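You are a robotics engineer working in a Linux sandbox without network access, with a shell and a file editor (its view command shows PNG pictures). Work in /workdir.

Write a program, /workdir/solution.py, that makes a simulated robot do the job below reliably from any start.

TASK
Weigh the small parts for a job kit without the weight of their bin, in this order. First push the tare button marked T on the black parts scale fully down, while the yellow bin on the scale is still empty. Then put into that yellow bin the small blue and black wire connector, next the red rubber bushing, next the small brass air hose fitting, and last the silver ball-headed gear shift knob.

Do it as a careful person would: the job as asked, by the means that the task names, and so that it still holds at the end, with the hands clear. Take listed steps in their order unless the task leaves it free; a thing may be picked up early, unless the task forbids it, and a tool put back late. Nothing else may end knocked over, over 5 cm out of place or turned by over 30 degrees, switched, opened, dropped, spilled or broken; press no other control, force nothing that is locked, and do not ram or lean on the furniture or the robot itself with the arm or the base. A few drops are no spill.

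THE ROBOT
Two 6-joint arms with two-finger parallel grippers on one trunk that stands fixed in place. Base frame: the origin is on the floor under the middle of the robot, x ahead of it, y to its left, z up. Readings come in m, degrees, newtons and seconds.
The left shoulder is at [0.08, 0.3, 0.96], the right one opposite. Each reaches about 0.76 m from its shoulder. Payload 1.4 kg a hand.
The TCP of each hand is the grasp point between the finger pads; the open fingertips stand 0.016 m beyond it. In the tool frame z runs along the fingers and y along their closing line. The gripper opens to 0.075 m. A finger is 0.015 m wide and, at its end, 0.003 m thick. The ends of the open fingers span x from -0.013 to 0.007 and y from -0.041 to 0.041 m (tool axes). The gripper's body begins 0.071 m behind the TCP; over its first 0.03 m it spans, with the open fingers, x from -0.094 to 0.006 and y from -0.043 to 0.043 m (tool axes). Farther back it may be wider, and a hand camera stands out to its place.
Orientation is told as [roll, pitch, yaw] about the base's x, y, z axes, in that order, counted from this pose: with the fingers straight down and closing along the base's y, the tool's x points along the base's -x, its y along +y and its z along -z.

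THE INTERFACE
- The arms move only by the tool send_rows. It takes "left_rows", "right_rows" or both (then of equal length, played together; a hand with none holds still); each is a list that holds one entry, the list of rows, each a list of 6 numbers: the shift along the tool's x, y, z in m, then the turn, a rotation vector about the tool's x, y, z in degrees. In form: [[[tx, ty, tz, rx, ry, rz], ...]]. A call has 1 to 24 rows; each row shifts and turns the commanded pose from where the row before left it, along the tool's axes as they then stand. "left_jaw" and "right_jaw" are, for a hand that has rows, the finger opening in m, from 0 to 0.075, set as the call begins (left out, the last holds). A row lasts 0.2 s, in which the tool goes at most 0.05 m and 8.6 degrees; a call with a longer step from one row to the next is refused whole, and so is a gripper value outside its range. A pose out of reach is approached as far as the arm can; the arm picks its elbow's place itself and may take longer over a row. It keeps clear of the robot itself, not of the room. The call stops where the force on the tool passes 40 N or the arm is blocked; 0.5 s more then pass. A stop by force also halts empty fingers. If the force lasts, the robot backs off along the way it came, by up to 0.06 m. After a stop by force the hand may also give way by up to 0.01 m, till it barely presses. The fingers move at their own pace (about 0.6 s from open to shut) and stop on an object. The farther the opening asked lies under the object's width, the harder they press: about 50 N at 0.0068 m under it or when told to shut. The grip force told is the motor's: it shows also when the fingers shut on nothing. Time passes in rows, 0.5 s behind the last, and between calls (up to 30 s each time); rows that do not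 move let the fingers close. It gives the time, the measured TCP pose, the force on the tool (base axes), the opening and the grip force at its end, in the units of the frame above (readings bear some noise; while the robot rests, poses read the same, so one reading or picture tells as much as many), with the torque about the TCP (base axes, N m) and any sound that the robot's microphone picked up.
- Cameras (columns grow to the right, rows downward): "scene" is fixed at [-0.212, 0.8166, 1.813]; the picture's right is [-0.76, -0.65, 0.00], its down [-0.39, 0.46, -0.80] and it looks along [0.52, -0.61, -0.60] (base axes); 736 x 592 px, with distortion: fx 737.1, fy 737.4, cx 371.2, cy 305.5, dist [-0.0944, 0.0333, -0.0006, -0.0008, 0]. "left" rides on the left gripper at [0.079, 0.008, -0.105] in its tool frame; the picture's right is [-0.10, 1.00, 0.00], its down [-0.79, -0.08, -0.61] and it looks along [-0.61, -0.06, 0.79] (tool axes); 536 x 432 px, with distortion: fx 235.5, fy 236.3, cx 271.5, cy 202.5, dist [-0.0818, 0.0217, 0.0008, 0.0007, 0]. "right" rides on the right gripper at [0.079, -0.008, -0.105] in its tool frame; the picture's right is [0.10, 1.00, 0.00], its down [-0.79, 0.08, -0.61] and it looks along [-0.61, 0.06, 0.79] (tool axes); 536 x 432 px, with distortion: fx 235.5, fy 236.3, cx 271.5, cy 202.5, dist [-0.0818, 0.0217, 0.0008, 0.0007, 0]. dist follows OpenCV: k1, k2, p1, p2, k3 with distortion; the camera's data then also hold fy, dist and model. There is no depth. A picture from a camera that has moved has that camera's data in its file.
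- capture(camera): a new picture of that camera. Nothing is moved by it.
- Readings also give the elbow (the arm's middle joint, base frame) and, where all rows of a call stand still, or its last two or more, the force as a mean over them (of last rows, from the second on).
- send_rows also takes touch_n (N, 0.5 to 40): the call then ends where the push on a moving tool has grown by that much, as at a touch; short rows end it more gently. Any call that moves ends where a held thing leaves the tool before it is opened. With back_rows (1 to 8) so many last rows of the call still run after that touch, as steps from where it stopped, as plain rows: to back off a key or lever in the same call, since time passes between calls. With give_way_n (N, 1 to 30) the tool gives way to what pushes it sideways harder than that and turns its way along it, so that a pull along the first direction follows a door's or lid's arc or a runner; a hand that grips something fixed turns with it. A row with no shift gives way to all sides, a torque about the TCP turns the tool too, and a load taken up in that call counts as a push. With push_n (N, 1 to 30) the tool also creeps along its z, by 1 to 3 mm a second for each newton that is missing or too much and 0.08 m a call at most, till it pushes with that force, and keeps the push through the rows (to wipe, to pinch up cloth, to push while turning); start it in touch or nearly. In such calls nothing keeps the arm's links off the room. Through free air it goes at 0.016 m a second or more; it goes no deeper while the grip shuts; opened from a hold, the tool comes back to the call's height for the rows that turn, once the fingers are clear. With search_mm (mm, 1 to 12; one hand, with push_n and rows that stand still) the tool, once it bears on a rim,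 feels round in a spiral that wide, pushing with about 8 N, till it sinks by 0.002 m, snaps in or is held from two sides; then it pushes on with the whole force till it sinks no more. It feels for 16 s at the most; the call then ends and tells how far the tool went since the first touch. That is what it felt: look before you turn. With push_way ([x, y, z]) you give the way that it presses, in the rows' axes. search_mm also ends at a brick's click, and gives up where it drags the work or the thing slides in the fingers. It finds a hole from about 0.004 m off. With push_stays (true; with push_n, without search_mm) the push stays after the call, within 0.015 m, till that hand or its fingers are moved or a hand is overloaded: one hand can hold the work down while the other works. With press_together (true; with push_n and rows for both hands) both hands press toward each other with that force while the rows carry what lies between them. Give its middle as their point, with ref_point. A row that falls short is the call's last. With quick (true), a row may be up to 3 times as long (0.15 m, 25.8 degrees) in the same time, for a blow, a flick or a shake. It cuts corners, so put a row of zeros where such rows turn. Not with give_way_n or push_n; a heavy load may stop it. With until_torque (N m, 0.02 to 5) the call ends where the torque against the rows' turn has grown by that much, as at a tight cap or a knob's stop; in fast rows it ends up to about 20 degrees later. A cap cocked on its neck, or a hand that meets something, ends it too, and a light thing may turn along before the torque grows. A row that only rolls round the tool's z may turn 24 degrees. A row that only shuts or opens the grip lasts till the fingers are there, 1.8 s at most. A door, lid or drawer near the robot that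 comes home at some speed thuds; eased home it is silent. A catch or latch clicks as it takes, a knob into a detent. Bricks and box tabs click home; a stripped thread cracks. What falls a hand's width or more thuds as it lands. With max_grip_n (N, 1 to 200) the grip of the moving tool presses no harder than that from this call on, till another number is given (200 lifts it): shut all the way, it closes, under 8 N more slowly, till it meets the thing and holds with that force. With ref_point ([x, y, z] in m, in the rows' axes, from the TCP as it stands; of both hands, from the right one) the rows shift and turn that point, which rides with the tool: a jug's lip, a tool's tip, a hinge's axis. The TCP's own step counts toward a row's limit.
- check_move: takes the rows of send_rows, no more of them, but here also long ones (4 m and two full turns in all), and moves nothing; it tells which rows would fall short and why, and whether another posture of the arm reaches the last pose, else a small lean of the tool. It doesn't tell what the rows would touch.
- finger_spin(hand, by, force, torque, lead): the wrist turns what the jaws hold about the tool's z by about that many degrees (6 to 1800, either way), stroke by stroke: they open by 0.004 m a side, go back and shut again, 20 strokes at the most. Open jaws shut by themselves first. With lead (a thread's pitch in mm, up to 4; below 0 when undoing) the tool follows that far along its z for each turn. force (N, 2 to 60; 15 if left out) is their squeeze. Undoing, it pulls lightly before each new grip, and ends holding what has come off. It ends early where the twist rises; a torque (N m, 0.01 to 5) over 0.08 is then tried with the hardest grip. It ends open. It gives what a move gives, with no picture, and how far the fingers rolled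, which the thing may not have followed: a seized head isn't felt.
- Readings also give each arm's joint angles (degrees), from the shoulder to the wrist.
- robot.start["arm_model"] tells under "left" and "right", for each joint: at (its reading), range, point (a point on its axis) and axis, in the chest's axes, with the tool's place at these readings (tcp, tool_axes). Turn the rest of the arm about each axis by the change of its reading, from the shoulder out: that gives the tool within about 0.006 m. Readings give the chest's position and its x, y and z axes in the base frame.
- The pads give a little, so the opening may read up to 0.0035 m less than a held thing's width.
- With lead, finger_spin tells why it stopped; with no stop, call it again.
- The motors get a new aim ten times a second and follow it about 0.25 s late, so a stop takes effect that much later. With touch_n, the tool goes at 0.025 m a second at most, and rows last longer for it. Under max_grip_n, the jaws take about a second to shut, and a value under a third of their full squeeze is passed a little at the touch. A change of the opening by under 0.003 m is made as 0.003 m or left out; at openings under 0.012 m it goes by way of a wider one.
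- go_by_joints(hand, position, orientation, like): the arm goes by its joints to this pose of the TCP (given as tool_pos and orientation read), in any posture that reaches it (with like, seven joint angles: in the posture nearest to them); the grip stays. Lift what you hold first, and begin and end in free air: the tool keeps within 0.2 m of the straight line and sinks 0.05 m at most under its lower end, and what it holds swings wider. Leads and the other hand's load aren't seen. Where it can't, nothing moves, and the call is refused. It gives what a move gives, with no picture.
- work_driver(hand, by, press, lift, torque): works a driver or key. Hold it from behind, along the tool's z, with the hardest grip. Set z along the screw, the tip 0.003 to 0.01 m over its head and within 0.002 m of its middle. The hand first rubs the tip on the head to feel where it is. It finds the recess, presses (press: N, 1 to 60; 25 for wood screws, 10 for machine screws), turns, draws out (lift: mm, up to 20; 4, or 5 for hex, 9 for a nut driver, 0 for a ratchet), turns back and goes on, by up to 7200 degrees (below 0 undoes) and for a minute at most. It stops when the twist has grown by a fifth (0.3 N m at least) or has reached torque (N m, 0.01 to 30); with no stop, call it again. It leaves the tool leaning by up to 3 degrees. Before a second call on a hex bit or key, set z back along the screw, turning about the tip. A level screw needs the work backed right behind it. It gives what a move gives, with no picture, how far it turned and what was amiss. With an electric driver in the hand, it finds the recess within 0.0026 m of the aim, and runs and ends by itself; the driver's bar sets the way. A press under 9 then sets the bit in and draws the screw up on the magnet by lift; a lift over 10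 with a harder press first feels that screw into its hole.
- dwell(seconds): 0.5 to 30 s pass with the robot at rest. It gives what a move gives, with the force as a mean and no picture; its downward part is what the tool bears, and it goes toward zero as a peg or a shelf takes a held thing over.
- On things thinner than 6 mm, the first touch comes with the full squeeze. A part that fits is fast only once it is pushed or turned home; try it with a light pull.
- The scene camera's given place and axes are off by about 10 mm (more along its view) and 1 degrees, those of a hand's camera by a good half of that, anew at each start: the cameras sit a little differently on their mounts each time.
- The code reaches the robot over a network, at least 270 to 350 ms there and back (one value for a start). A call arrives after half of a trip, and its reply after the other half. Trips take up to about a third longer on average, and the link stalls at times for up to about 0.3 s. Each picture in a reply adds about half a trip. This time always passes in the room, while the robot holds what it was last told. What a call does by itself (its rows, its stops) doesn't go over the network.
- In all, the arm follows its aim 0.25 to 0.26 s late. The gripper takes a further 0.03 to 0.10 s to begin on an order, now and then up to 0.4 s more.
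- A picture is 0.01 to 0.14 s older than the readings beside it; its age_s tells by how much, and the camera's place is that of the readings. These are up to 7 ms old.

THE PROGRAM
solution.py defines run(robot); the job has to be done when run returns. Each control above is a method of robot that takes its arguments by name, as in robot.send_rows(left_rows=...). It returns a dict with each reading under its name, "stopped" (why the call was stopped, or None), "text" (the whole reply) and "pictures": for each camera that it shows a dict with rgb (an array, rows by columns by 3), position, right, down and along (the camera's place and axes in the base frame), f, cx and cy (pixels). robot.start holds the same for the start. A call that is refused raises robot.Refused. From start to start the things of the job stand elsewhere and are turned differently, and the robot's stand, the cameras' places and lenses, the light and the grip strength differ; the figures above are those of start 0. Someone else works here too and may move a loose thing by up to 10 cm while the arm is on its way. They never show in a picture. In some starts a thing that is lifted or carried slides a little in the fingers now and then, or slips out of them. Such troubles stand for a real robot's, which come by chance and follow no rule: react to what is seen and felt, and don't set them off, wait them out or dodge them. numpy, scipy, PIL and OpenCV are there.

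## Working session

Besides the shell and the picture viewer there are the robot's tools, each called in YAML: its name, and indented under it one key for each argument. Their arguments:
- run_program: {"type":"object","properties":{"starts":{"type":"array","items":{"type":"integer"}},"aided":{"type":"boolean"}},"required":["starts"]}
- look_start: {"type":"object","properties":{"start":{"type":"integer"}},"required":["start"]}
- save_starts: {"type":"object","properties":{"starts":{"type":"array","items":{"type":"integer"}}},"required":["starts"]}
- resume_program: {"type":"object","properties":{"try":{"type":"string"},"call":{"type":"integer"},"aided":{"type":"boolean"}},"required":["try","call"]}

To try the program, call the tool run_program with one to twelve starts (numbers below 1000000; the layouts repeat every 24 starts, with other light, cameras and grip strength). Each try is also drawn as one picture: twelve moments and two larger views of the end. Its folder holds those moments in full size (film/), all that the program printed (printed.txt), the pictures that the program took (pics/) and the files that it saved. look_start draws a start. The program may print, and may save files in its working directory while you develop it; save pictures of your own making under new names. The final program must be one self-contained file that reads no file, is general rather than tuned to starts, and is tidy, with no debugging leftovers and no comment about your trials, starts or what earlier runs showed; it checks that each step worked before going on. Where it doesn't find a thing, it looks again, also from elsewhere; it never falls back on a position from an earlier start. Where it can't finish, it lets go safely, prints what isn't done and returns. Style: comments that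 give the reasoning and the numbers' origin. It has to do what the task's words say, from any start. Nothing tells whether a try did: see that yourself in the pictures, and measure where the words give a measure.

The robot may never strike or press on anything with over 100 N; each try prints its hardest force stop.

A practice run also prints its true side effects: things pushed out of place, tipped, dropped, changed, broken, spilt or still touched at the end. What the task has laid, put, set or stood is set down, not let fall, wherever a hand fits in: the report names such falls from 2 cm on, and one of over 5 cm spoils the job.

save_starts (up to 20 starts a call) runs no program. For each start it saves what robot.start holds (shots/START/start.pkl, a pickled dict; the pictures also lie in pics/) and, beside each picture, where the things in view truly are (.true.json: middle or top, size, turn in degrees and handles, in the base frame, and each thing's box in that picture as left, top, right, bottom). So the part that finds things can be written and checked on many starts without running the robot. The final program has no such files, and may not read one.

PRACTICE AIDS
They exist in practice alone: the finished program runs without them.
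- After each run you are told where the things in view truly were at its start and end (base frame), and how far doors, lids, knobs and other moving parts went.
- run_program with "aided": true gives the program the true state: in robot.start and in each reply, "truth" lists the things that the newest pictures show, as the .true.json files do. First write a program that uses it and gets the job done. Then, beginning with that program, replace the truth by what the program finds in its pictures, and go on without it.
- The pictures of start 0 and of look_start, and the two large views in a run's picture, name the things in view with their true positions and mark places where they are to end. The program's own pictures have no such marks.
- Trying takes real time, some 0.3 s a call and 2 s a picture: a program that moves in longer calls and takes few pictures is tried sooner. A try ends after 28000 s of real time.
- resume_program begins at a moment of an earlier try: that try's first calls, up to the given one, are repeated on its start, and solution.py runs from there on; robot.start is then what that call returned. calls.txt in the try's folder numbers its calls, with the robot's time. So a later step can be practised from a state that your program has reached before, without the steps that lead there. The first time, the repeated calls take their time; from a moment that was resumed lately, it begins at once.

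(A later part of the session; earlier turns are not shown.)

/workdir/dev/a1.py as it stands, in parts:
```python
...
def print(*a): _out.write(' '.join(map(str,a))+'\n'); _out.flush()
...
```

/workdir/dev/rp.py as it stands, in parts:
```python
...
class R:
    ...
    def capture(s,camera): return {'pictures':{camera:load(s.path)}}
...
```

run_program:
  starts: [565962,698792,128172]
  aided: true

```text
start 565962: the program ran to its end; ended at 373 s after 141 calls; force stops 0; side effects: none; picture: runs/040_start565962/film.png
truly, at the start (base frame, m): parts scale tare button middle [0.444, -0.065, 0.949], slid to -0.0 (shut 0.0, open 0.002); wire connector middle [0.497, -0.236, 0.947], turned 82.0 degrees; parts bin middle [0.548, -0.01, 0.986], turned 180.0 degrees; sway bar bushing middle [0.578, -0.184, 0.943], turned 180.0 degrees; air fitting middle [0.587, 0.283, 0.949], turned -45.0 degrees; shift knob middle [0.585, 0.131, 0.947], turned 102.0 degrees; wheel cleaner bottle middle [0.527, 0.463, 1.042], turned -120.0 degrees; onboard air compressor middle [0.62, -0.362, 0.984], turned -170.0 degrees; parts scale middle [0.53, -0.01, 0.939], turned -90.0 degrees; race number card middle [0.603, -0.042, 0.93], its own corners [[0.489, -0.094, 0.931], [0.685, -0.136, 0.93], [0.716, 0.01, 0.93], [0.521, 0.052, 0.93]], 100% lying open; sunglasses middle [0.695, -0.21, 0.95], turned -180.0 degrees; bench grinder switch middle [0.709, 0.265, 0.961], turned to -0.0 degrees (shut 0.0, open 50.0); shop vacuum switch middle [0.532, -0.025, 0.677], turned to -0.0 degrees (shut 0.0, open 50.0); vacuum floor nozzle middle [0.644, 0.168, 0.673], turned -90.0 degrees
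truly, at the end (base frame, m): parts scale tare button middle [0.444, -0.065, 0.949], slid to -0.0 (shut 0.0, open 0.002); wire connector middle [0.551, -0.056, 0.968], turned 92.0 degrees; parts bin middle [0.549, -0.007, 0.985], turned 179.0 degrees; sway bar bushing middle [0.561, 0.019, 0.964], turned -163.0 degrees; air fitting middle [0.576, -0.028, 0.97], turned -78.0 degrees; shift knob middle [0.541, 0.067, 0.965], turned 167.0 degrees; wheel cleaner bottle middle [0.527, 0.463, 1.042], turned -120.0 degrees; onboard air compressor middle [0.62, -0.362, 0.984], turned -170.0 degrees; bench grinder switch middle [0.709, 0.265, 0.961], turned to -0.0 degrees (shut 0.0, open 50.0); sunglasses middle [0.695, -0.21, 0.95], turned -180.0 degrees; parts scale middle [0.53, -0.01, 0.939], turned -90.0 degrees; race number card middle [0.603, -0.042, 0.93], its own corners [[0.489, -0.094, 0.931], [0.685, -0.136, 0.93], [0.716, 0.01, 0.93], [0.521, 0.052, 0.93]], 100% lying open; bench grinder wire wheel middle [0.795, 0.4, 1.045], turned to 0.0 degrees (shut 0.0, open 360.0); bench grinder stone middle [0.795, 0.13, 1.045], turned to 0.0 degrees (shut 0.0, open 360.0); compressor bracket middle [0.639, -0.644, 0.974], turned -165.0 degrees
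truly, parts that move: parts scale tare button slides from 0 (shut) to 2 (open) mm: -0 at the start, -0 to 2 on the way, -0 at the end; bench grinder switch turns from 0 (shut) to 50 (open) degrees: -0 at the start, -0 to -0 on the way, -0 at the end; shop vacuum switch turns from 0 (shut) to 50 (open) degrees: -0 at the start, -0 to -0 on the way, -0 at the end; bench grinder wire wheel turns from 0 (shut) to 360 (open) degrees: 0 at the start, 0 to 0 on the way, 0 at the end; bench grinder stone turns from 0 (shut) to 360 (open) degrees: 0 at the start, 0 to 0 on the way, 0 at the end; bench vise jaw slides from 0 (shut) to 90 (open) mm: 30 at the start, 30 to 30 on the way, 30 at the end

start 698792: the program ran to its end; ended at 317 s after 127 calls; force stops 0; side effects: none; picture: runs/040_start698792/film.png
truly, at the start (base frame, m): parts scale tare button middle [0.544, -0.015, 0.949], slid to -0.0 (shut 0.0, open 0.002); wire connector middle [0.555, -0.191, 0.947], turned 172.0 degrees; parts bin middle [0.648, 0.04, 0.986], turned 180.0 degrees; sway bar bushing middle [0.657, -0.19, 0.943], turned -54.0 degrees; air fitting middle [0.652, 0.342, 0.949], turned 43.0 degrees; shift knob middle [0.638, 0.183, 0.947], turned 46.0 degrees; onboard air compressor middle [0.72, -0.312, 0.984], turned -170.0 degrees; wheel cleaner bottle middle [0.627, 0.513, 1.042], turned -120.0 degrees; parts scale middle [0.63, 0.04, 0.939], turned -90.0 degrees; vacuum floor nozzle middle [0.744, 0.218, 0.673], turned -90.0 degrees; shop vacuum switch middle [0.632, 0.025, 0.677], turned to -0.0 degrees (shut 0.0, open 50.0); bench grinder switch middle [0.809, 0.315, 0.961], turned to -0.0 degrees (shut 0.0, open 50.0); race number card middle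 [0.703, 0.008, 0.93], its own corners [[0.589, -0.044, 0.931], [0.785, -0.086, 0.93], [0.816, 0.06, 0.93], [0.621, 0.103, 0.93]], 100% lying open; sunglasses middle [0.795, -0.16, 0.95], turned -180.0 degrees
truly, at the end (base frame, m): parts scale tare button middle [0.544, -0.015, 0.949], slid to -0.0 (shut 0.0, open 0.002); wire connector middle [0.643, -0.035, 0.968], turned 177.0 degrees; parts bin middle [0.648, 0.04, 0.985], turned 180.0 degrees; sway bar bushing middle [0.668, 0.031, 0.964], turned -50.0 degrees; air fitting middle [0.661, 0.064, 0.97], turned 32.0 degrees; shift knob middle [0.65, 0.076, 0.968], turned 35.0 degrees; onboard air compressor middle [0.72, -0.312, 0.984], turned -170.0 degrees; wheel cleaner bottle middle [0.627, 0.513, 1.042], turned -120.0 degrees; parts scale middle [0.63, 0.04, 0.939], turned -90.0 degrees; bench grinder switch middle [0.809, 0.315, 0.961], turned to -0.0 degrees (shut 0.0, open 50.0); sunglasses middle [0.795, -0.16, 0.95], turned -180.0 degrees
truly, parts that move: parts scale tare button slides from 0 (shut) to 2 (open) mm: -0 at the start, -0 to 2 on the way, -0 at the end; shop vacuum switch turns from 0 (shut) to 50 (open) degrees: -0 at the start, -0 to -0 on the way, -0 at the end; bench grinder switch turns from 0 (shut) to 50 (open) degrees: -0 at the start, -0 to -0 on the way, -0 at the end; bench grinder stone turns from 0 (shut) to 360 (open) degrees: 0 at the start, 0 to 0 on the way, 0 at the end; bench grinder wire wheel turns from 0 (shut) to 360 (open) degrees: 0 at the start, 0 to 0 on the way, 0 at the end

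start 128172: the program ran to its end; ended at 329 s after 140 calls; force stops 0; side effects: none; picture: runs/040_start128172/film.png
truly, at the start (base frame, m): parts scale tare button middle [0.494, -0.115, 0.949], slid to -0.0 (shut 0.0, open 0.002); wire connector middle [0.497, -0.275, 0.947], turned -147.0 degrees; parts bin middle [0.598, -0.06, 0.986], turned 180.0 degrees; sway bar bushing middle [0.615, -0.271, 0.943], turned 118.0 degrees; air fitting middle [0.616, 0.131, 0.949], turned 89.0 degrees; shift knob middle [0.632, 0.069, 0.947], turned -166.0 degrees; wheel cleaner bottle middle [0.577, 0.413, 1.042], turned -120.0 degrees; parts scale middle [0.58, -0.06, 0.939], turned -90.0 degrees; onboard air compressor middle [0.67, -0.412, 0.984], turned -170.0 degrees; race number card middle [0.653, -0.092, 0.93], its own corners [[0.539, -0.144, 0.931], [0.735, -0.186, 0.93], [0.766, -0.04, 0.93], [0.571, 0.003, 0.93]], 100% lying open; shop vacuum switch middle [0.582, -0.075, 0.677], turned to -0.0 degrees (shut 0.0, open 50.0); sunglasses middle [0.745, -0.26, 0.95], turned -180.0 degrees
truly, at the end (base frame, m): parts scale tare button middle [0.494, -0.115, 0.949], slid to -0.0 (shut 0.0, open 0.002); wire connector middle [0.617, -0.103, 0.968], turned -124.0 degrees; parts bin middle [0.598, -0.06, 0.985], turned 180.0 degrees; sway bar bushing middle [0.615, -0.068, 0.971], turned 124.0 degrees; air fitting middle [0.602, -0.037, 0.97], turned 95.0 degrees; shift knob middle [0.607, -0.017, 0.968], turned 170.0 degrees; wheel cleaner bottle middle [0.577, 0.413, 1.042], turned -120.0 degrees; onboard air compressor middle [0.67, -0.412, 0.984], turned -170.0 degrees; parts scale middle [0.58, -0.06, 0.939], turned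 -90.0 degrees; race number card middle [0.653, -0.092, 0.93], its own corners [[0.539, -0.144, 0.931], [0.735, -0.186, 0.93], [0.766, -0.04, 0.93], [0.571, 0.003, 0.93]], 100% lying open; sunglasses middle [0.745, -0.26, 0.95], turned -180.0 degrees; bench grinder switch middle [0.759, 0.215, 0.961], turned to -0.0 degrees (shut 0.0, open 50.0); bench grinder wire wheel middle [0.845, 0.35, 1.045], turned to 0.0 degrees (shut 0.0, open 360.0)
truly, parts that move: parts scale tare button slides from 0 (shut) to 2 (open) mm: -0 at the start, -0 to 2 on the way, -0 at the end; shop vacuum switch turns from 0 (shut) to 50 (open) degrees: -0 at the start, -0 to -0 on the way, -0 at the end; bench grinder switch turns from 0 (shut) to 50 (open) degrees: -0 at the start, -0 to -0 on the way, -0 at the end; bench grinder wire wheel turns from 0 (shut) to 360 (open) degrees: 0 at the start, 0 to 0 on the way, 0 at the end; bench vise jaw slides from 0 (shut) to 90 (open) mm: 30 at the start, 30 to 30 on the way, 30 at the end; bench vise screw handle turns from -1800 (shut) to 3600 (open) degrees: -0 at the start, -0 to -0 on the way, -0 at the end; bench grinder stone turns from 0 (shut) to 360 (open) degrees: 0 at the start, 0 to 0 on the way, 0 at the end
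```

```bash
cd /workdir; cp final_9d4b945d.py solution.py; for s in 565962 698792 128172; do echo "== $s"; sed -n '/LOCATE shift knob/,$p' runs/040_start$s/out.txt | grep -v "^     \|look "; done; sed -n '/^KNOB/,/^JOB_ORDER/p' src/40_parts.py; sed -n 1,45p src/40_parts.py
```

```text
== 565962
LOCATE shift knob clock 237.1
  seek shift knob [38, 138, -1] yaw 98 tilt 0 pic 23 truth [37, 141, -1] yaw 102 tilt 0
  located [38, 138, -1] yaw 99 tilt 0 truth [37, 141, -1] yaw 102 tilt 0
  plan price 9.3 w32 open44 left h-35 t55 r8 room63 cpu 5
  plan price 4.2 w32 open56 left h-29 t10 r85 room16 cpu 8
  plan price 4.6 w32 open56 left h-49 t17 r21 room18 cpu 9
  plan price 4.3 w32 open56 left h-21 t17 r14 room18 cpu 8
  slideplan price 7.2 left h-35 t55 r8 room63
   aim 0.68 [1, 1, 1]
   aim 0.63 [2, 3, -1]
   lower 0 err [-1, 1, -3] [0, 0, 0] lag [0, 3, -8]
  gripped 0.0331 29.7 seat [3, -1, 11]
   lower 0 err [0, 0, -1] [0, 0, 0] lag [-4, 3, -1]
   lower 0 err [0, 0, -1] [0, 0, 0] lag [-4, 3, -2]
  SLID 69 0 to [-25, 166, -2] yaw 99 tilt 0
LOCATE shift knob clock 293.8
  seek shift knob [-29, 166, -1] yaw 101 tilt 0 pic 26 truth [-28, 166, -1] yaw 102 tilt 0
  seek shift knob [-27, 165, -1] yaw 99 tilt 0 pic 27 truth [-28, 166, -1] yaw 102 tilt 0
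  located [-28, 166, -1] yaw 100 tilt 0 truth [-28, 166, -1] yaw 102 tilt 0
  plan price 4.0 w32 open56 left h-34 t17 r15 room18 cpu 9
   aim 0.86 [0, 0, 0]
   aim 0.81 [0, 0, 0]
   lower 0 err [-1, 0, -2] [0, 0, 0] lag [-1, 1, -5]
  gripped 0.0331 29.5 seat [-3, 0, 6]
  set down left h-32 t51 r-32 room53 [-11, 54, 38] yaw 149 tilt 41 fall 20
   lower 0.0 err [0, 1, -1] [0, 0, 0] lag [4, -2, 4]
   panel ([-105, -59, 3], 47, True)
   change 3.25
  seek shift knob [-10, 69, 20] yaw 173 tilt 0 pic 31 truth [-9, 74, 17] yaw 167 tilt 76
END 372.4 bin [0.549, -0.007, 0.985] 179.0
== 698792
LOCATE shift knob clock 259.2
  seek shift knob [-9, 141, -1] yaw 43 tilt 0 pic 24 truth [-10, 143, -1] yaw 46 tilt 0
  located [-8, 142, -1] yaw 47 tilt 0 truth [-10, 143, -1] yaw 46 tilt 0
  plan price 6.5 w32 open56 left h-17 t39 r-9 room23 cpu 3
   aim 0.93 [1, 1, 1]
   aim 0.76 [1, 0, 1]
   lower 0 err [-2, -1, -4] [0, 1, 0] lag [-1, -1, -10]
  gripped 0.033 27.7 seat [-1, -3, 6]
  set down left h-36 t48 r-51 room7 [0, 51, 33] yaw 56 tilt 30 fall 15
   lower 0.0 err [0, 0, -2] [0, 0, 0] lag [1, -3, 1]
   panel ([-104, -53, 3], 46, True)
   change 3.13
  seek shift knob [3, 36, 20] yaw 30 tilt 0 pic 28 truth [2, 36, 20] yaw 35 tilt 0
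END 316.8 bin [0.648, 0.04, 0.985] 180.0
== 128172
LOCATE shift knob clock 224.3
  seek shift knob [31, 129, -1] yaw -168 tilt 0 pic 23 truth [34, 129, -1] yaw -166 tilt 0
  located [35, 127, -1] yaw -168 tilt 0 truth [34, 129, -1] yaw -166 tilt 0
  plan price 11.9 w32 open44 left h-5 t54 r10 room29 cpu 3
  plan price 4.1 w32 open56 left h-45 t36 r-5 room18 cpu 4
  plan price 3.8 w32 open56 left h-4 t34 r2 room18 cpu 4
  slideplan price 6.9 left h-5 t54 r10 room29
   aim 0.86 [1, 2, 0]
   aim 0.51 [1, 5, 0]
   lower 0 err [0, 0, 0] [0, 0, 0] lag [2, -1, -5]
  gripped 0.033 27.6 seat [-1, 0, 6]
   lower 0 err [-2, 0, -1] [0, 0, 0] lag [-6, 1, 0]
   lower 0 err [-1, 0, -1] [0, 0, 0] lag [-7, 0, 0]
  SLID 69 -40 to [-27, 170, -1] yaw 151 tilt 0
LOCATE shift knob clock 266.1
  seek shift knob [-29, 166, -1] yaw 160 tilt 0 pic 26 truth [-29, 168, -1] yaw 163 tilt 0
  seek shift knob [-29, 167, -1] yaw 160 tilt 0 pic 27 truth [-29, 168, -1] yaw 163 tilt 0
  located [-29, 166, -1] yaw 160 tilt 0 truth [-29, 168, -1] yaw 163 tilt 0
  plan price 3.9 w32 open56 left h-7 t34 r-5 room21 cpu 4
   aim 0.90 [1, 2, 1]
   aim 0.88 [0, 0, 0]
   lower 0 err [-1, -2, 3] [0, 0, 0] lag [0, -1, -5]
  gripped 0.033 25.8 seat [-4, -1, 3]
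  set down left h-6 t56 r-15 room16 [7, 45, 31] yaw 170 tilt 23 fall 13
   lower 0.0 err [0, 0, -2] [0, 0, 0] lag [2, -3, -3]
   panel ([-105, -55, 3], 47, True)
   change 3.21
  seek shift knob [9, 43, 20] yaw 168 tilt 0 pic 31 truth [9, 43, 20] yaw 170 tilt 0
END 329.1 bin [0.598, -0.06, 0.985] 180.0
KNOB = Kind(
    "shift knob",
    pieces=[rod(*[(0, BALL_HEIGHT + BALL_RADIUS * np.sin(angle), 2 * BALL_RADIUS * np.cos(angle))
                  for angle in np.radians([-75, -40, 0, 40, 75])]),
            block((0.015, STEM_END), (-0.004, 0.004), (0.003, 0.017)),
            block((-0.01, 0.01), (-0.01, 0.01), (0, 0.003))],
    rests=[(0, 0), (77, 9), (-77, 9), (150, 16), (-150, 16)],
    grips=[Grip((0, 0, BALL_HEIGHT), 2 * BALL_RADIUS),
           Grip((0.03, 0, 0.01), 0.008, 2 * LAST_RESORT, along=Y_AXIS),
           Grip((0.03, 0, 0.01), 0.014, 2 * LAST_RESORT, along=Z_AXIS)],
    low_middle=0.015, spot=0.055, sure=0.68, pivot=(0, 0, BALL_HEIGHT), inset=0.0065)
JOB_ORDER = [CONNECTOR, BUSHING, FITTING, KNOB]

# ----------------------------------------------------------------- the parts

def block(xs, ys, zs):
    return grid(*(np.linspace(low, high, 2 + int((high - low) / 0.009))
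                  for low, high in (xs, ys, zs)))


def rod(*rings):
    """Points of a round body, from (x, z, diameter) of its level cross sections."""
    angles = np.linspace(0, 2 * np.pi, 12, endpoint=False)
    return np.concatenate([np.c_[x + width / 2 * np.cos(angles), width / 2 * np.sin(angles),
                                 np.full(12, z)] for x, z, width in rings])


# A grip: the point between the pads, the part's width there, and a price for
# being less secure. The jaws close along `along` (flat faces) or square to
# `around` (round bodies); a ball has neither. As they shut on a round post, the
# part may turn about it by up to `twist` degrees, and the fingertips have to stay
# over `floor`, 4 mm above the wider body, or they would pinch its edge and flick it.
Grip = namedtuple("Grip", "point width price along around twist floor",
                  defaults=(0.0, None, None, 0, -1.0))
# The price of grips at an end of a part, for when it has fallen against a wall.
LAST_RESORT = 6.0


@dataclass(eq=False)
class Kind:
    """What is known of one part, in its own frame; z = 0 is its underside."""

    name: str
    pieces: list  # convex, each as a cloud of points
    rests: list  # the ways it can lie, as roll and pitch in degrees
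    grips: list
    low_middle: float  # height of its middle when it lies
    spot: float  # its preferred place along the bin
    sure: float  # a match that other things on the bench hardly reach
    coloured: int = 2  # so many pieces, from the first, show its colour
    gap: int = 1  # mm; highlights and holes up to this size count as coloured
    halo: int = 30  # mm; its colour within this distance speaks against a match
    pivot: tuple = None  # the point by which it is found; else its middle
    inset: float = 0.0  # a grip nearer than this to the pads' edge is shaky

    def __post_init__(self):
        self.body = np.concatenate(self.pieces)
```

```bash
cd /workdir; sed -n 98,118p runs/039_start565962/calls.txt; echo; sed -n 106,122p runs/039_start698792/calls.txt; sed -n 70,117p src/20_arm_model.py
```

```text
98 256.8 s send_rows
99 258.4 s send_rows
100 258.7 s capture
101 260.7 s send_rows
102 261.1 s capture
103 262.8 s send_rows
104 263.9 s send_rows
105 265.4 s send_rows
106 273.1 s send_rows
107 275.7 s send_rows
108 276.9 s send_rows
109 278.8 s send_rows
110 284.4 s send_rows
111 284.9 s capture
112 289.9 s send_rows
113 290.2 s capture
114 294.4 s send_rows
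115 294.7 s capture
116 328.6 s send_rows
117 330.1 s send_rows
118 330.5 s capture

106 282.0 s send_rows
107 282.3 s capture
108 284.4 s send_rows
109 284.6 s capture
110 286.1 s send_rows
111 287.4 s send_rows
112 289.3 s send_rows
113 295.0 s send_rows
114 297.2 s send_rows
115 298.4 s send_rows
116 300.1 s send_rows
117 302.2 s send_rows
118 305.2 s send_rows
119 305.5 s capture
120 314.2 s send_rows
121 318.4 s send_rows
122 318.7 s capture
        wrist = [self.lengths @ np.sin(leans), 0, self.lengths @ np.cos(leans)]
        rotation = (turn([0, 0, swing]) @ turn([0, leans[-1], 0])
                    @ turn([-aside, 0, 0]) @ turn([0, 0, roll]))
        return pose(rotation, self.root + turn([0, 0, swing]) @ wrist - rotation @ self.wrist)

    def lifted(self, tool, height):
        """The pose raised by the shoulder alone. The bench is at shoulder height,
        so this goes almost straight up, and it never leaves the arm's reach."""
        angles, points, _ = self.solve(tool[:3, :3], tool[:3, 3])
        angles[1] -= np.degrees(height / np.linalg.norm((tool[:3, 3] - points[1])[:2]))
        return self.forward(angles)

    def room(self, rotation, position):
        """Degrees left to the nearest joint limit; below 0 is out of reach."""
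        angles = self.solve(rotation, position)[0]
        return np.minimum(angles - self.limits[:, 0],
                          self.limits[:, 1] - angles).min(-1)


FULLY_OPEN = 0.075
FINGERTIP = np.array([0.0, 0.0, 0.016])
# Tool x and z of the pad's corner on the camera's side.
PAD_CORNER = np.array([0.005, 0.016])
# Straight stretches of a finger's outline as the hand camera sees it, measured
# in its pictures: (x, distance from the pad, z) in tool axes at both ends, and
# whether the free side lies away from (+1) or toward (-1) the other finger.
FINGER_EDGES = [((0.006, 0.0030, 0.013), (0.006, 0.0066, -0.007), 1),
                ((0.006, 0.0085, -0.015), (0.006, 0.0210, -0.045), 1),
                ((-0.013, 0.0, 0.006), (-0.040, 0.0016, -0.024), -1)]
# Cross sections of the wedge-shaped finger: z, least x, greatest x, thickness.
FINGER_SECTIONS = np.array([[-0.071, -0.080, 0.007, 0.024],
                            [-0.050, -0.064, 0.007, 0.023],
                            [-0.011, -0.028, 0.007, 0.007],
                            [0.010, -0.010, 0.007, 0.0035],
                            [0.016, -0.005, 0.004, 0.002]])


def finger_points(opening, sign, levels, across=2):
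    """Points on both faces of one finger, in tool axes."""
    points = []
    for z in levels:
        low, high, thick = (np.interp(z, FINGER_SECTIONS[:, 0], column)
                            for column in FINGER_SECTIONS.T[1:])
        points.append(grid(np.linspace(low, high, across),
                           sign * (opening / 2 + np.array([0, thick])), [z]))
    return np.concatenate(points)
```

```bash
cd /workdir; cat > solution.py <<'E'
def run(robot):
    s = robot.start
    print({k: s[k] for k in s if k.startswith('left_') or k == 'stopped'})
    o = robot.capture(camera='left')
    print([(t['name'], t['centre'], t.get('tilt')) for t in o.get('truth', []) if t['name'] in ('shift knob', 'parts bin')])
    robot.capture(camera='right')
E
```

```text
(no output)
```

resume_program:
  try: "039_start565962"
  call: 105
  aided: true

```text
start 565962: the program ran to its end; ended at 267 s after 2 calls; force stops 0; side effects: shift knob is still touched; picture: runs/041_start565962/film.png
truly, at the start (base frame, m): parts scale tare button middle [0.444, -0.065, 0.949], slid to -0.0 (shut 0.0, open 0.002); wire connector middle [0.497, -0.236, 0.947], turned 82.0 degrees; parts bin middle [0.548, -0.01, 0.986], turned 180.0 degrees; sway bar bushing middle [0.578, -0.184, 0.943], turned 180.0 degrees; air fitting middle [0.587, 0.283, 0.949], turned -45.0 degrees; shift knob middle [0.585, 0.131, 0.947], turned 102.0 degrees; wheel cleaner bottle middle [0.527, 0.463, 1.042], turned -120.0 degrees; onboard air compressor middle [0.62, -0.362, 0.984], turned -170.0 degrees; parts scale middle [0.53, -0.01, 0.939], turned -90.0 degrees; race number card middle [0.603, -0.042, 0.93], its own corners [[0.489, -0.094, 0.931], [0.685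, -0.136, 0.93], [0.716, 0.01, 0.93], [0.521, 0.052, 0.93]], 100% lying open; sunglasses middle [0.695, -0.21, 0.95], turned -180.0 degrees; bench grinder switch middle [0.709, 0.265, 0.961], turned to -0.0 degrees (shut 0.0, open 50.0); shop vacuum switch middle [0.532, -0.025, 0.677], turned to -0.0 degrees (shut 0.0, open 50.0); vacuum floor nozzle middle [0.644, 0.168, 0.673], turned -90.0 degrees
truly, at the end (base frame, m): parts scale tare button middle [0.444, -0.065, 0.949], slid to -0.0 (shut 0.0, open 0.002); wire connector middle [0.557, -0.06, 0.968], turned 98.0 degrees; parts bin middle [0.548, -0.011, 0.985], turned 180.0 degrees; sway bar bushing middle [0.567, -0.004, 0.964], turned -160.0 degrees; air fitting middle [0.539, -0.003, 0.969], turned -59.0 degrees; shift knob middle [0.585, 0.131, 0.947], turned 102.0 degrees; parts scale middle [0.53, -0.01, 0.939], turned -90.0 degrees; race number card middle [0.603, -0.042, 0.93], its own corners [[0.489, -0.094, 0.931], [0.685, -0.136, 0.93], [0.716, 0.01, 0.93], [0.521, 0.052, 0.93]], 100% lying open; code reader middle [0.754, 0.024, 0.94], turned -100.0 degrees; bench grinder switch middle [0.709, 0.265, 0.961], turned to -0.0 degrees (shut 0.0, open 50.0); bench grinder stone middle [0.795, 0.13, 1.045], turned to 0.0 degrees (shut 0.0, open 360.0); onboard air compressor middle [0.62, -0.362, 0.984], turned -170.0 degrees; sunglasses middle [0.695, -0.21, 0.95], turned -180.0 degrees; microfiber rag middle [0.834, -0.015, 1.134], its own corners [[0.883, -0.006, 1.088], [0.788, -0.01, 1.089], [0.789, -0.018, 1.076], [0.883, -0.016, 1.078]], 15% lying open; wheel cleaner bottle middle [0.527, 0.463, 1.042], turned -120.0 degrees; bench grinder wire wheel middle [0.795, 0.4, 1.045], turned to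 0.0 degrees (shut 0.0, open 360.0)
truly, parts that move: parts scale tare button slides from 0 (shut) to 2 (open) mm: -0 at the start, -0 to 2 on the way, -0 at the end; bench grinder switch turns from 0 (shut) to 50 (open) degrees: -0 at the start, -0 to -0 on the way, -0 at the end; shop vacuum switch turns from 0 (shut) to 50 (open) degrees: -0 at the start, -0 to -0 on the way, -0 at the end; bench grinder wire wheel turns from 0 (shut) to 360 (open) degrees: 0 at the start, 0 to 0 on the way, 0 at the end; bench grinder stone turns from 0 (shut) to 360 (open) degrees: 0 at the start, 0 to 0 on the way, 0 at the end
{'stopped': None, 'left_tool_pos': [0.59, 0.1117, 0.9554], 'left_orientation': [11.7, -55.3, -49.1], 'left_ft_force': [-3.4, 0.2, 0.4], 'left_mean force': [-3.5, 0.09, 0.34], 'left_wrist_torque': [-0.01, -0.02, 0.03], 'left_width': 0.0331, 'left_finger_force': 30.0, 'left_joint angles': [16.4, 28.9, 0.0, 89.6, 6.8, 74.7, -18.6], 'left_elbow': [0.2009, 0.258, 1.1911]}
[('parts bin', [0.548, -0.011, 0.985], 0), ('shift knob', [0.585, 0.131, 0.947], 0)]
```

resume_program:
  try: "039_start565962"
  call: 106
  aided: true

```text
start 565962: the program ran to its end; ended at 274 s after 2 calls; force stops 0; side effects: shift knob is still touched; picture: runs/042_start565962/film.png
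truly, at the start (base frame, m): parts scale tare button middle [0.444, -0.065, 0.949], slid to -0.0 (shut 0.0, open 0.002); wire connector middle [0.497, -0.236, 0.947], turned 82.0 degrees; parts bin middle [0.548, -0.01, 0.986], turned 180.0 degrees; sway bar bushing middle [0.578, -0.184, 0.943], turned 180.0 degrees; air fitting middle [0.587, 0.283, 0.949], turned -45.0 degrees; shift knob middle [0.585, 0.131, 0.947], turned 102.0 degrees; wheel cleaner bottle middle [0.527, 0.463, 1.042], turned -120.0 degrees; onboard air compressor middle [0.62, -0.362, 0.984], turned -170.0 degrees; parts scale middle [0.53, -0.01, 0.939], turned -90.0 degrees; race number card middle [0.603, -0.042, 0.93], its own corners [[0.489, -0.094, 0.931], [0.685, -0.136, 0.93], [0.716, 0.01, 0.93], [0.521, 0.052, 0.93]], 100% lying open; sunglasses middle [0.695, -0.21, 0.95], turned -180.0 degrees; bench grinder switch middle [0.709, 0.265, 0.961], turned to -0.0 degrees (shut 0.0, open 50.0); shop vacuum switch middle [0.532, -0.025, 0.677], turned to -0.0 degrees (shut 0.0, open 50.0); vacuum floor nozzle middle [0.644, 0.168, 0.673], turned -90.0 degrees
truly, at the end (base frame, m): parts scale tare button middle [0.444, -0.065, 0.949], slid to -0.0 (shut 0.0, open 0.002); wire connector middle [0.557, -0.06, 0.968], turned 98.0 degrees; parts bin middle [0.548, -0.011, 0.985], turned 180.0 degrees; sway bar bushing middle [0.567, -0.004, 0.964], turned -160.0 degrees; air fitting middle [0.539, -0.003, 0.969], turned -59.0 degrees; shift knob middle [0.581, 0.133, 0.968], turned 102.0 degrees; parts scale middle [0.53, -0.01, 0.939], turned -90.0 degrees; race number card middle [0.603, -0.042, 0.93], its own corners [[0.489, -0.094, 0.931], [0.685, -0.136, 0.93], [0.716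, 0.01, 0.93], [0.521, 0.052, 0.93]], 100% lying open; code reader middle [0.754, 0.024, 0.94], turned -100.0 degrees; bench grinder switch middle [0.709, 0.265, 0.961], turned to -0.0 degrees (shut 0.0, open 50.0); bench grinder stone middle [0.795, 0.13, 1.045], turned to 0.0 degrees (shut 0.0, open 360.0); onboard air compressor middle [0.62, -0.362, 0.984], turned -170.0 degrees; microfiber rag middle [0.834, -0.015, 1.134], its own corners [[0.883, -0.006, 1.088], [0.788, -0.01, 1.089], [0.789, -0.018, 1.076], [0.883, -0.016, 1.078]], 15% lying open; sunglasses middle [0.695, -0.21, 0.95], turned -180.0 degrees; shop vacuum switch middle [0.532, -0.025, 0.677], turned to -0.0 degrees (shut 0.0, open 50.0); wheel cleaner bottle middle [0.527, 0.463, 1.042], turned -120.0 degrees
truly, parts that move: parts scale tare button slides from 0 (shut) to 2 (open) mm: -0 at the start, -0 to -0 on the way, -0 at the end; bench grinder switch turns from 0 (shut) to 50 (open) degrees: -0 at the start, -0 to -0 on the way, -0 at the end; shop vacuum switch turns from 0 (shut) to 50 (open) degrees: -0 at the start, -0 to -0 on the way, -0 at the end; bench grinder stone turns from 0 (shut) to 360 (open) degrees: 0 at the start, 0 to 0 on the way, 0 at the end; bench grinder wire wheel turns from 0 (shut) to 360 (open) degrees: 0 at the start, 0 to 0 on the way, 0 at the end
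{'stopped': None, 'left_tool_pos': [0.5856, 0.1134, 0.9777], 'left_orientation': [13.6, -56.8, -50.6], 'left_ft_force': [2.2, -1.0, -1.7], 'left_wrist_torque': [-0.05, -0.08, 0.01], 'left_width': 0.0331, 'left_finger_force': 29.4, 'left_joint angles': [16.5, 25.7, 0.0, 90.4, 7.3, 74.9, -18.5], 'left_elbow': [0.1889, 0.262, 1.1981]}
[('parts bin', [0.548, -0.011, 0.985], 0), ('shift knob', [0.581, 0.133, 0.968], 2)]
```

resume_program:
  try: "039_start698792"
  call: 112
  aided: true

```text
start 698792: the program ran to its end; ended at 290 s after 2 calls; force stops 0; side effects: shift knob is still touched; sway bar bushing was let fall 2 cm into its place; picture: runs/043_start698792/film.png
truly, at the start (base frame, m): parts scale tare button middle [0.544, -0.015, 0.949], slid to -0.0 (shut 0.0, open 0.002); wire connector middle [0.555, -0.191, 0.947], turned 172.0 degrees; parts bin middle [0.648, 0.04, 0.986], turned 180.0 degrees; sway bar bushing middle [0.657, -0.19, 0.943], turned -54.0 degrees; air fitting middle [0.652, 0.342, 0.949], turned 43.0 degrees; shift knob middle [0.638, 0.183, 0.947], turned 46.0 degrees; onboard air compressor middle [0.72, -0.312, 0.984], turned -170.0 degrees; wheel cleaner bottle middle [0.627, 0.513, 1.042], turned -120.0 degrees; parts scale middle [0.63, 0.04, 0.939], turned -90.0 degrees; vacuum floor nozzle middle [0.744, 0.218, 0.673], turned -90.0 degrees; shop vacuum switch middle [0.632, 0.025, 0.677], turned to -0.0 degrees (shut 0.0, open 50.0); bench grinder switch middle [0.809, 0.315, 0.961], turned to -0.0 degrees (shut 0.0, open 50.0); race number card middle [0.703, 0.008, 0.93], its own corners [[0.589, -0.044, 0.931], [0.785, -0.086, 0.93], [0.816, 0.06, 0.93], [0.621, 0.103, 0.93]],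 100% lying open; sunglasses middle [0.795, -0.16, 0.95], turned -180.0 degrees
truly, at the end (base frame, m): parts scale tare button middle [0.544, -0.015, 0.949], slid to -0.0 (shut 0.0, open 0.002); wire connector middle [0.68, 0.037, 0.968], turned 118.0 degrees; parts bin middle [0.65, 0.04, 0.985], turned -180.0 degrees; sway bar bushing middle [0.662, 0.013, 0.971], turned -53.0 degrees; air fitting middle [0.676, 0.073, 0.97], turned -35.0 degrees; shift knob middle [0.638, 0.184, 0.947], turned 47.0 degrees; parts scale middle [0.63, 0.04, 0.939], turned -90.0 degrees; race number card middle [0.703, 0.008, 0.93], its own corners [[0.589, -0.044, 0.931], [0.785, -0.086, 0.93], [0.816, 0.06, 0.93], [0.621, 0.103, 0.93]], 100% lying open; bench grinder switch middle [0.809, 0.315, 0.961], turned to -0.0 degrees (shut 0.0, open 50.0); code reader middle [0.854, 0.074, 0.94], turned -100.0 degrees; bench grinder stone middle [0.895, 0.18, 1.045], turned to 0.0 degrees (shut 0.0, open 360.0); shop vacuum switch middle [0.632, 0.025, 0.677], turned to -0.0 degrees (shut 0.0, open 50.0); onboard air compressor middle [0.72, -0.312, 0.984], turned -170.0 degrees; wheel cleaner bottle middle [0.627, 0.513, 1.042], turned -120.0 degrees; sunglasses middle [0.795, -0.16, 0.95], turned -180.0 degrees; microfiber rag middle [0.932, 0.035, 1.133], its own corners [[0.979, 0.043, 1.085], [0.885, 0.04, 1.089], [0.89, 0.031, 1.077], [0.983, 0.034, 1.08]], 15% lying open
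truly, parts that move: parts scale tare button slides from 0 (shut) to 2 (open) mm: -0 at the start, -0 to 2 on the way, -0 at the end; shop vacuum switch turns from 0 (shut) to 50 (open) degrees: -0 at the start, -0 to -0 on the way, -0 at the end; bench grinder switch turns from 0 (shut) to 50 (open) degrees: -0 at the start, -0 to -0 on the way, -0 at the end; bench grinder stone turns from 0 (shut) to 360 (open) degrees: 0 at the start, 0 to 0 on the way, 0 at the end; bench grinder wire wheel turns from 0 (shut) to 360 (open) degrees: 0 at the start, 0 to 0 on the way, 0 at the end
{'stopped': None, 'left_tool_pos': [0.6272, 0.1685, 0.9467], 'left_orientation': [14.7, -42.3, -78.1], 'left_ft_force': [-3.0, 0.5, 0.2], 'left_mean force': [-1.87, 0.08, 1.26], 'left_wrist_torque': [0.06, -0.06, 0.05], 'left_width': 0.033, 'left_finger_force': 27.0, 'left_joint angles': [7.4, 50.8, 0.0, 45.9, 50.9, 58.0, -55.4], 'left_elbow': [0.2831, 0.271, 1.127]}
[('parts bin', [0.65, 0.04, 0.985], 0), ('shift knob', [0.638, 0.184, 0.947], 1)]
```

```bash
cd /workdir; cp final_9d4b945d.py solution.py; ls runs | tail -4; for d in runs/04[1-3]_*; do ls $d/pics; done
```

```text
040_start698792
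041_start565962
042_start565962
043_start698792
131_left.json
131_left.png
132_right.json
132_right.png
133_left.json
133_left.png
134_right.json
134_right.png
138_left.json
138_left.png
139_right.json
139_right.png
```

```bash
cd /workdir; cp runs/041_start565962/solution.py solution.py; head -3 solution.py
```

```text
def run(robot):
    s = robot.start
    print({k: s[k] for k in s if k.startswith('left_') or k == 'stopped'})
```

resume_program:
  try: "039_start565962"
  call: 107
  aided: true

```text
start 565962: the program ran to its end; ended at 276 s after 2 calls; force stops 0; side effects: shift knob is still touched; picture: runs/044_start565962/film.png
truly, at the start (base frame, m): parts scale tare button middle [0.444, -0.065, 0.949], slid to -0.0 (shut 0.0, open 0.002); wire connector middle [0.497, -0.236, 0.947], turned 82.0 degrees; parts bin middle [0.548, -0.01, 0.986], turned 180.0 degrees; sway bar bushing middle [0.578, -0.184, 0.943], turned 180.0 degrees; air fitting middle [0.587, 0.283, 0.949], turned -45.0 degrees; shift knob middle [0.585, 0.131, 0.947], turned 102.0 degrees; wheel cleaner bottle middle [0.527, 0.463, 1.042], turned -120.0 degrees; onboard air compressor middle [0.62, -0.362, 0.984], turned -170.0 degrees; parts scale middle [0.53, -0.01, 0.939], turned -90.0 degrees; race number card middle [0.603, -0.042, 0.93], its own corners [[0.489, -0.094, 0.931], [0.685, -0.136, 0.93], [0.716, 0.01, 0.93], [0.521, 0.052, 0.93]], 100% lying open; sunglasses middle [0.695, -0.21, 0.95], turned -180.0 degrees; bench grinder switch middle [0.709, 0.265, 0.961], turned to -0.0 degrees (shut 0.0, open 50.0); shop vacuum switch middle [0.532, -0.025, 0.677], turned to -0.0 degrees (shut 0.0, open 50.0); vacuum floor nozzle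 middle [0.644, 0.168, 0.673], turned -90.0 degrees
truly, at the end (base frame, m): parts scale tare button middle [0.444, -0.065, 0.949], slid to -0.0 (shut 0.0, open 0.002); wire connector middle [0.557, -0.06, 0.968], turned 98.0 degrees; parts bin middle [0.548, -0.011, 0.985], turned 180.0 degrees; sway bar bushing middle [0.567, -0.004, 0.964], turned -160.0 degrees; air fitting middle [0.539, -0.003, 0.969], turned -59.0 degrees; shift knob middle [0.577, 0.134, 1.016], turned 102.0 degrees; parts scale middle [0.53, -0.01, 0.939], turned -90.0 degrees; race number card middle [0.603, -0.042, 0.93], its own corners [[0.489, -0.094, 0.931], [0.685, -0.136, 0.93], [0.716, 0.01, 0.93], [0.521, 0.052, 0.93]], 100% lying open; bench grinder switch middle [0.709, 0.265, 0.961], turned to -0.0 degrees (shut 0.0, open 50.0); code reader middle [0.754, 0.024, 0.94], turned -100.0 degrees; bench grinder stone middle [0.795, 0.13, 1.045], turned to 0.0 degrees (shut 0.0, open 360.0); onboard air compressor middle [0.62, -0.362, 0.984], turned -170.0 degrees; microfiber rag middle [0.834, -0.015, 1.134], its own corners [[0.883, -0.006, 1.088], [0.788, -0.01, 1.089], [0.789, -0.018, 1.076], [0.883, -0.016, 1.078]], 15% lying open; sunglasses middle [0.695, -0.21, 0.95], turned -180.0 degrees; wheel cleaner bottle middle [0.527, 0.463, 1.042], turned -120.0 degrees; bench grinder wire wheel middle [0.795, 0.4, 1.045], turned to 0.0 degrees (shut 0.0, open 360.0)
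truly, parts that move: parts scale tare button slides from 0 (shut) to 2 (open) mm: -0 at the start, -0 to -0 on the way, -0 at the end; bench grinder switch turns from 0 (shut) to 50 (open) degrees: -0 at the start, -0 to -0 on the way, -0 at the end; shop vacuum switch turns from 0 (shut) to 50 (open) degrees: -0 at the start, -0 to -0 on the way, -0 at the end; bench grinder stone turns from 0 (shut) to 360 (open) degrees: 0 at the start, 0 to 0 on the way, 0 at the end; bench grinder wire wheel turns from 0 (shut) to 360 (open) degrees: 0 at the start, 0 to 0 on the way, 0 at the end
{'stopped': None, 'left_tool_pos': [0.5814, 0.1144, 1.0262], 'left_orientation': [19.5, -61.0, -55.6], 'left_ft_force': [-1.0, 0.3, -2.0], 'left_wrist_torque': [-0.03, -0.1, -0.03], 'left_width': 0.0331, 'left_finger_force': 29.4, 'left_joint angles': [16.5, 20.5, 0.0, 90.5, 7.3, 74.9, -18.5], 'left_elbow': [0.1679, 0.268, 1.2071]}
[('parts bin', [0.548, -0.011, 0.985], 0), ('shift knob', [0.577, 0.134, 1.016], 7)]
```

resume_program:
  try: "039_start698792"
  call: 113
  aided: true

```text
start 698792: the program ran to its end; ended at 296 s after 2 calls; force stops 0; side effects: shift knob is still touched; sway bar bushing was let fall 2 cm into its place; picture: runs/045_start698792/film.png
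truly, at the start (base frame, m): parts scale tare button middle [0.544, -0.015, 0.949], slid to -0.0 (shut 0.0, open 0.002); wire connector middle [0.555, -0.191, 0.947], turned 172.0 degrees; parts bin middle [0.648, 0.04, 0.986], turned 180.0 degrees; sway bar bushing middle [0.657, -0.19, 0.943], turned -54.0 degrees; air fitting middle [0.652, 0.342, 0.949], turned 43.0 degrees; shift knob middle [0.638, 0.183, 0.947], turned 46.0 degrees; onboard air compressor middle [0.72, -0.312, 0.984], turned -170.0 degrees; wheel cleaner bottle middle [0.627, 0.513, 1.042], turned -120.0 degrees; parts scale middle [0.63, 0.04, 0.939], turned -90.0 degrees; vacuum floor nozzle middle [0.744, 0.218, 0.673], turned -90.0 degrees; shop vacuum switch middle [0.632, 0.025, 0.677], turned to -0.0 degrees (shut 0.0, open 50.0); bench grinder switch middle [0.809, 0.315, 0.961], turned to -0.0 degrees (shut 0.0, open 50.0); race number card middle [0.703, 0.008, 0.93], its own corners [[0.589, -0.044, 0.931], [0.785, -0.086, 0.93], [0.816, 0.06, 0.93], [0.621, 0.103, 0.93]], 100% lying open; sunglasses middle [0.795, -0.16, 0.95], turned -180.0 degrees
truly, at the end (base frame, m): parts scale tare button middle [0.544, -0.015, 0.949], slid to -0.0 (shut 0.0, open 0.002); wire connector middle [0.68, 0.037, 0.968], turned 118.0 degrees; parts bin middle [0.65, 0.04, 0.985], turned -180.0 degrees; sway bar bushing middle [0.662, 0.013, 0.971], turned -53.0 degrees; air fitting middle [0.676, 0.073, 0.97], turned -35.0 degrees; shift knob middle [0.636, 0.185, 0.964], turned 47.0 degrees; parts scale middle [0.63, 0.04, 0.939], turned -90.0 degrees; race number card middle [0.703, 0.008, 0.93], its own corners [[0.589, -0.044, 0.931], [0.785, -0.086, 0.93], [0.816, 0.06, 0.93],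 [0.621, 0.103, 0.93]], 100% lying open; bench grinder switch middle [0.809, 0.315, 0.961], turned to -0.0 degrees (shut 0.0, open 50.0); code reader middle [0.854, 0.074, 0.94], turned -100.0 degrees; bench grinder stone middle [0.895, 0.18, 1.045], turned to 0.0 degrees (shut 0.0, open 360.0); onboard air compressor middle [0.72, -0.312, 0.984], turned -170.0 degrees; shop vacuum switch middle [0.632, 0.025, 0.677], turned to -0.0 degrees (shut 0.0, open 50.0); wheel cleaner bottle middle [0.627, 0.513, 1.042], turned -120.0 degrees; sunglasses middle [0.795, -0.16, 0.95], turned -180.0 degrees; microfiber rag middle [0.932, 0.035, 1.133], its own corners [[0.979, 0.043, 1.085], [0.885, 0.04, 1.089], [0.89, 0.031, 1.077], [0.983, 0.034, 1.08]], 15% lying open
truly, parts that move: parts scale tare button slides from 0 (shut) to 2 (open) mm: -0 at the start, -0 to -0 on the way, -0 at the end; shop vacuum switch turns from 0 (shut) to 50 (open) degrees: -0 at the start, -0 to -0 on the way, -0 at the end; bench grinder switch turns from 0 (shut) to 50 (open) degrees: -0 at the start, -0 to -0 on the way, -0 at the end; bench grinder stone turns from 0 (shut) to 360 (open) degrees: 0 at the start, 0 to 0 on the way, 0 at the end
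{'stopped': None, 'left_tool_pos': [0.6246, 0.1686, 0.9645], 'left_orientation': [16.5, -42.6, -79.2], 'left_ft_force': [-7.5, 1.1, -5.0], 'left_wrist_torque': [-0.07, -0.1, -0.05], 'left_width': 0.033, 'left_finger_force': 27.5, 'left_joint angles': [7.5, 48.6, 0.0, 46.4, 51.2, 58.2, -55.4], 'left_elbow': [0.2761, 0.2721, 1.135]}
[('parts bin', [0.65, 0.04, 0.985], 0), ('shift knob', [0.636, 0.185, 0.964], 1)]
```

resume_program:
  try: "039_start698792"
  call: 114
  aided: true

```text
start 698792: the program ran to its end; ended at 298 s after 2 calls; force stops 0; side effects: shift knob is still touched; sway bar bushing was let fall 2 cm into its place; picture: runs/046_start698792/film.png
truly, at the start (base frame, m): parts scale tare button middle [0.544, -0.015, 0.949], slid to -0.0 (shut 0.0, open 0.002); wire connector middle [0.555, -0.191, 0.947], turned 172.0 degrees; parts bin middle [0.648, 0.04, 0.986], turned 180.0 degrees; sway bar bushing middle [0.657, -0.19, 0.943], turned -54.0 degrees; air fitting middle [0.652, 0.342, 0.949], turned 43.0 degrees; shift knob middle [0.638, 0.183, 0.947], turned 46.0 degrees; onboard air compressor middle [0.72, -0.312, 0.984], turned -170.0 degrees; wheel cleaner bottle middle [0.627, 0.513, 1.042], turned -120.0 degrees; parts scale middle [0.63, 0.04, 0.939], turned -90.0 degrees; vacuum floor nozzle middle [0.744, 0.218, 0.673], turned -90.0 degrees; shop vacuum switch middle [0.632, 0.025, 0.677], turned to -0.0 degrees (shut 0.0, open 50.0); bench grinder switch middle [0.809, 0.315, 0.961], turned to -0.0 degrees (shut 0.0, open 50.0); race number card middle [0.703, 0.008, 0.93], its own corners [[0.589, -0.044, 0.931], [0.785, -0.086, 0.93], [0.816, 0.06, 0.93], [0.621, 0.103, 0.93]], 100%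 lying open; sunglasses middle [0.795, -0.16, 0.95], turned -180.0 degrees
truly, at the end (base frame, m): parts scale tare button middle [0.544, -0.015, 0.949], slid to -0.0 (shut 0.0, open 0.002); wire connector middle [0.68, 0.037, 0.968], turned 118.0 degrees; parts bin middle [0.65, 0.04, 0.985], turned -180.0 degrees; sway bar bushing middle [0.662, 0.013, 0.971], turned -53.0 degrees; air fitting middle [0.676, 0.073, 0.97], turned -35.0 degrees; shift knob middle [0.633, 0.186, 1.01], turned 47.0 degrees; parts scale middle [0.63, 0.04, 0.939], turned -90.0 degrees; race number card middle [0.703, 0.008, 0.93], its own corners [[0.589, -0.044, 0.931], [0.785, -0.086, 0.93], [0.816, 0.06, 0.93], [0.621, 0.103, 0.93]], 100% lying open; bench grinder switch middle [0.809, 0.315, 0.961], turned to -0.0 degrees (shut 0.0, open 50.0); code reader middle [0.854, 0.074, 0.94], turned -100.0 degrees; bench grinder stone middle [0.895, 0.18, 1.045], turned to 0.0 degrees (shut 0.0, open 360.0); onboard air compressor middle [0.72, -0.312, 0.984], turned -170.0 degrees; wheel cleaner bottle middle [0.627, 0.513, 1.042], turned -120.0 degrees; microfiber rag middle [0.932, 0.035, 1.133], its own corners [[0.979, 0.043, 1.085], [0.885, 0.04, 1.089], [0.89, 0.031, 1.077], [0.983, 0.034, 1.08]], 15% lying open; shop vacuum switch middle [0.632, 0.025, 0.677], turned to -0.0 degrees (shut 0.0, open 50.0); sunglasses middle [0.795, -0.16, 0.95], turned -180.0 degrees
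truly, parts that move: parts scale tare button slides from 0 (shut) to 2 (open) mm: -0 at the start, -0 to -0 on the way, -0 at the end; shop vacuum switch turns from 0 (shut) to 50 (open) degrees: -0 at the start, -0 to -0 on the way, -0 at the end; bench grinder switch turns from 0 (shut) to 50 (open) degrees: -0 at the start, -0 to -0 on the way, -0 at the end; bench grinder stone turns from 0 (shut) to 360 (open) degrees: 0 at the start, 0 to 0 on the way, 0 at the end
{'stopped': None, 'left_tool_pos': [0.6222, 0.1699, 1.0093], 'left_orientation': [22.6, -43.7, -83.1], 'left_ft_force': [6.5, 0.1, -1.1], 'left_wrist_torque': [-0.08, -0.02, -0.04], 'left_width': 0.033, 'left_finger_force': 27.5, 'left_joint angles': [7.4, 43.9, 0.0, 46.5, 51.2, 58.4, -55.3], 'left_elbow': [0.2611, 0.2741, 1.15]}
[('parts bin', [0.65, 0.04, 0.985], 0), ('shift knob', [0.633, 0.186, 1.01], 5)]
```

```bash
cd /workdir; cp final_9d4b945d.py solution.py; python3 - <<'E'
import cv2,glob,numpy as np
T=[]
for n in (41,42,44,43,45,46):
    p=glob.glob('runs/%03d_*/pics/*_left.png'%n)[-1]; t=cv2.imread(p)[::-1,::-1].copy(); cv2.putText(t,p[5:],(2,14),0,.5,(0,255,0)); T.append(t)
cv2.imwrite('pics/a.png',np.vstack([np.hstack(T[:3]),np.hstack(T[3:])]))
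E
```

```text
(no output)
```

View /workdir/pics/a.png

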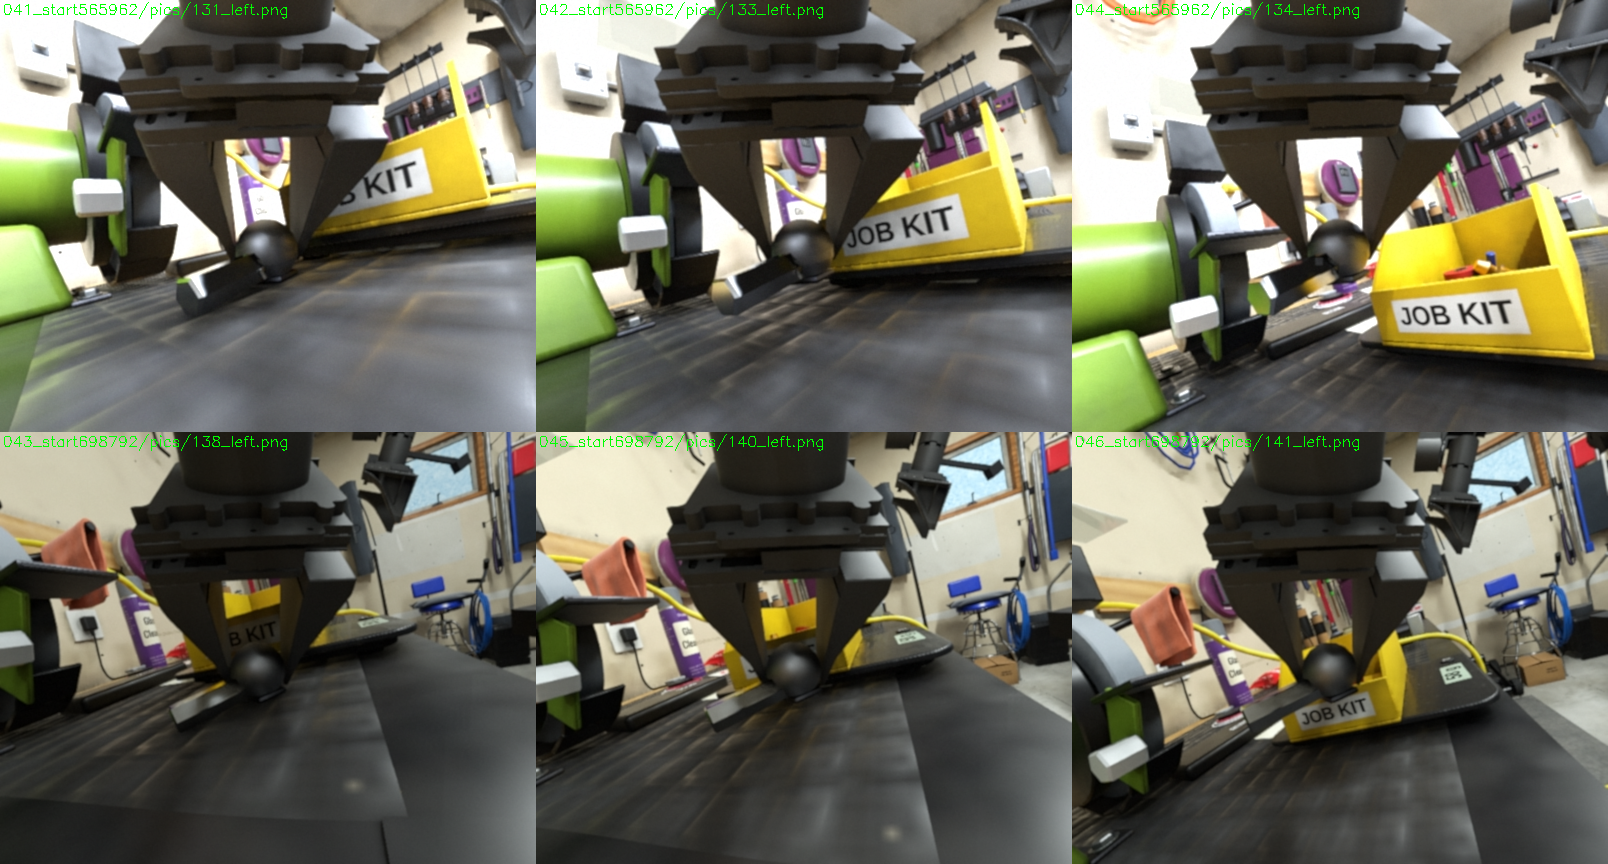

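```bash
cd /workdir; cp runs/041_start565962/solution.py solution.py; sed -i "s/    o = robot.capture(camera='left')/    print(s['text'][:300])\n    o = robot.capture(camera='left')/" solution.py
```

```text
(no output)
```

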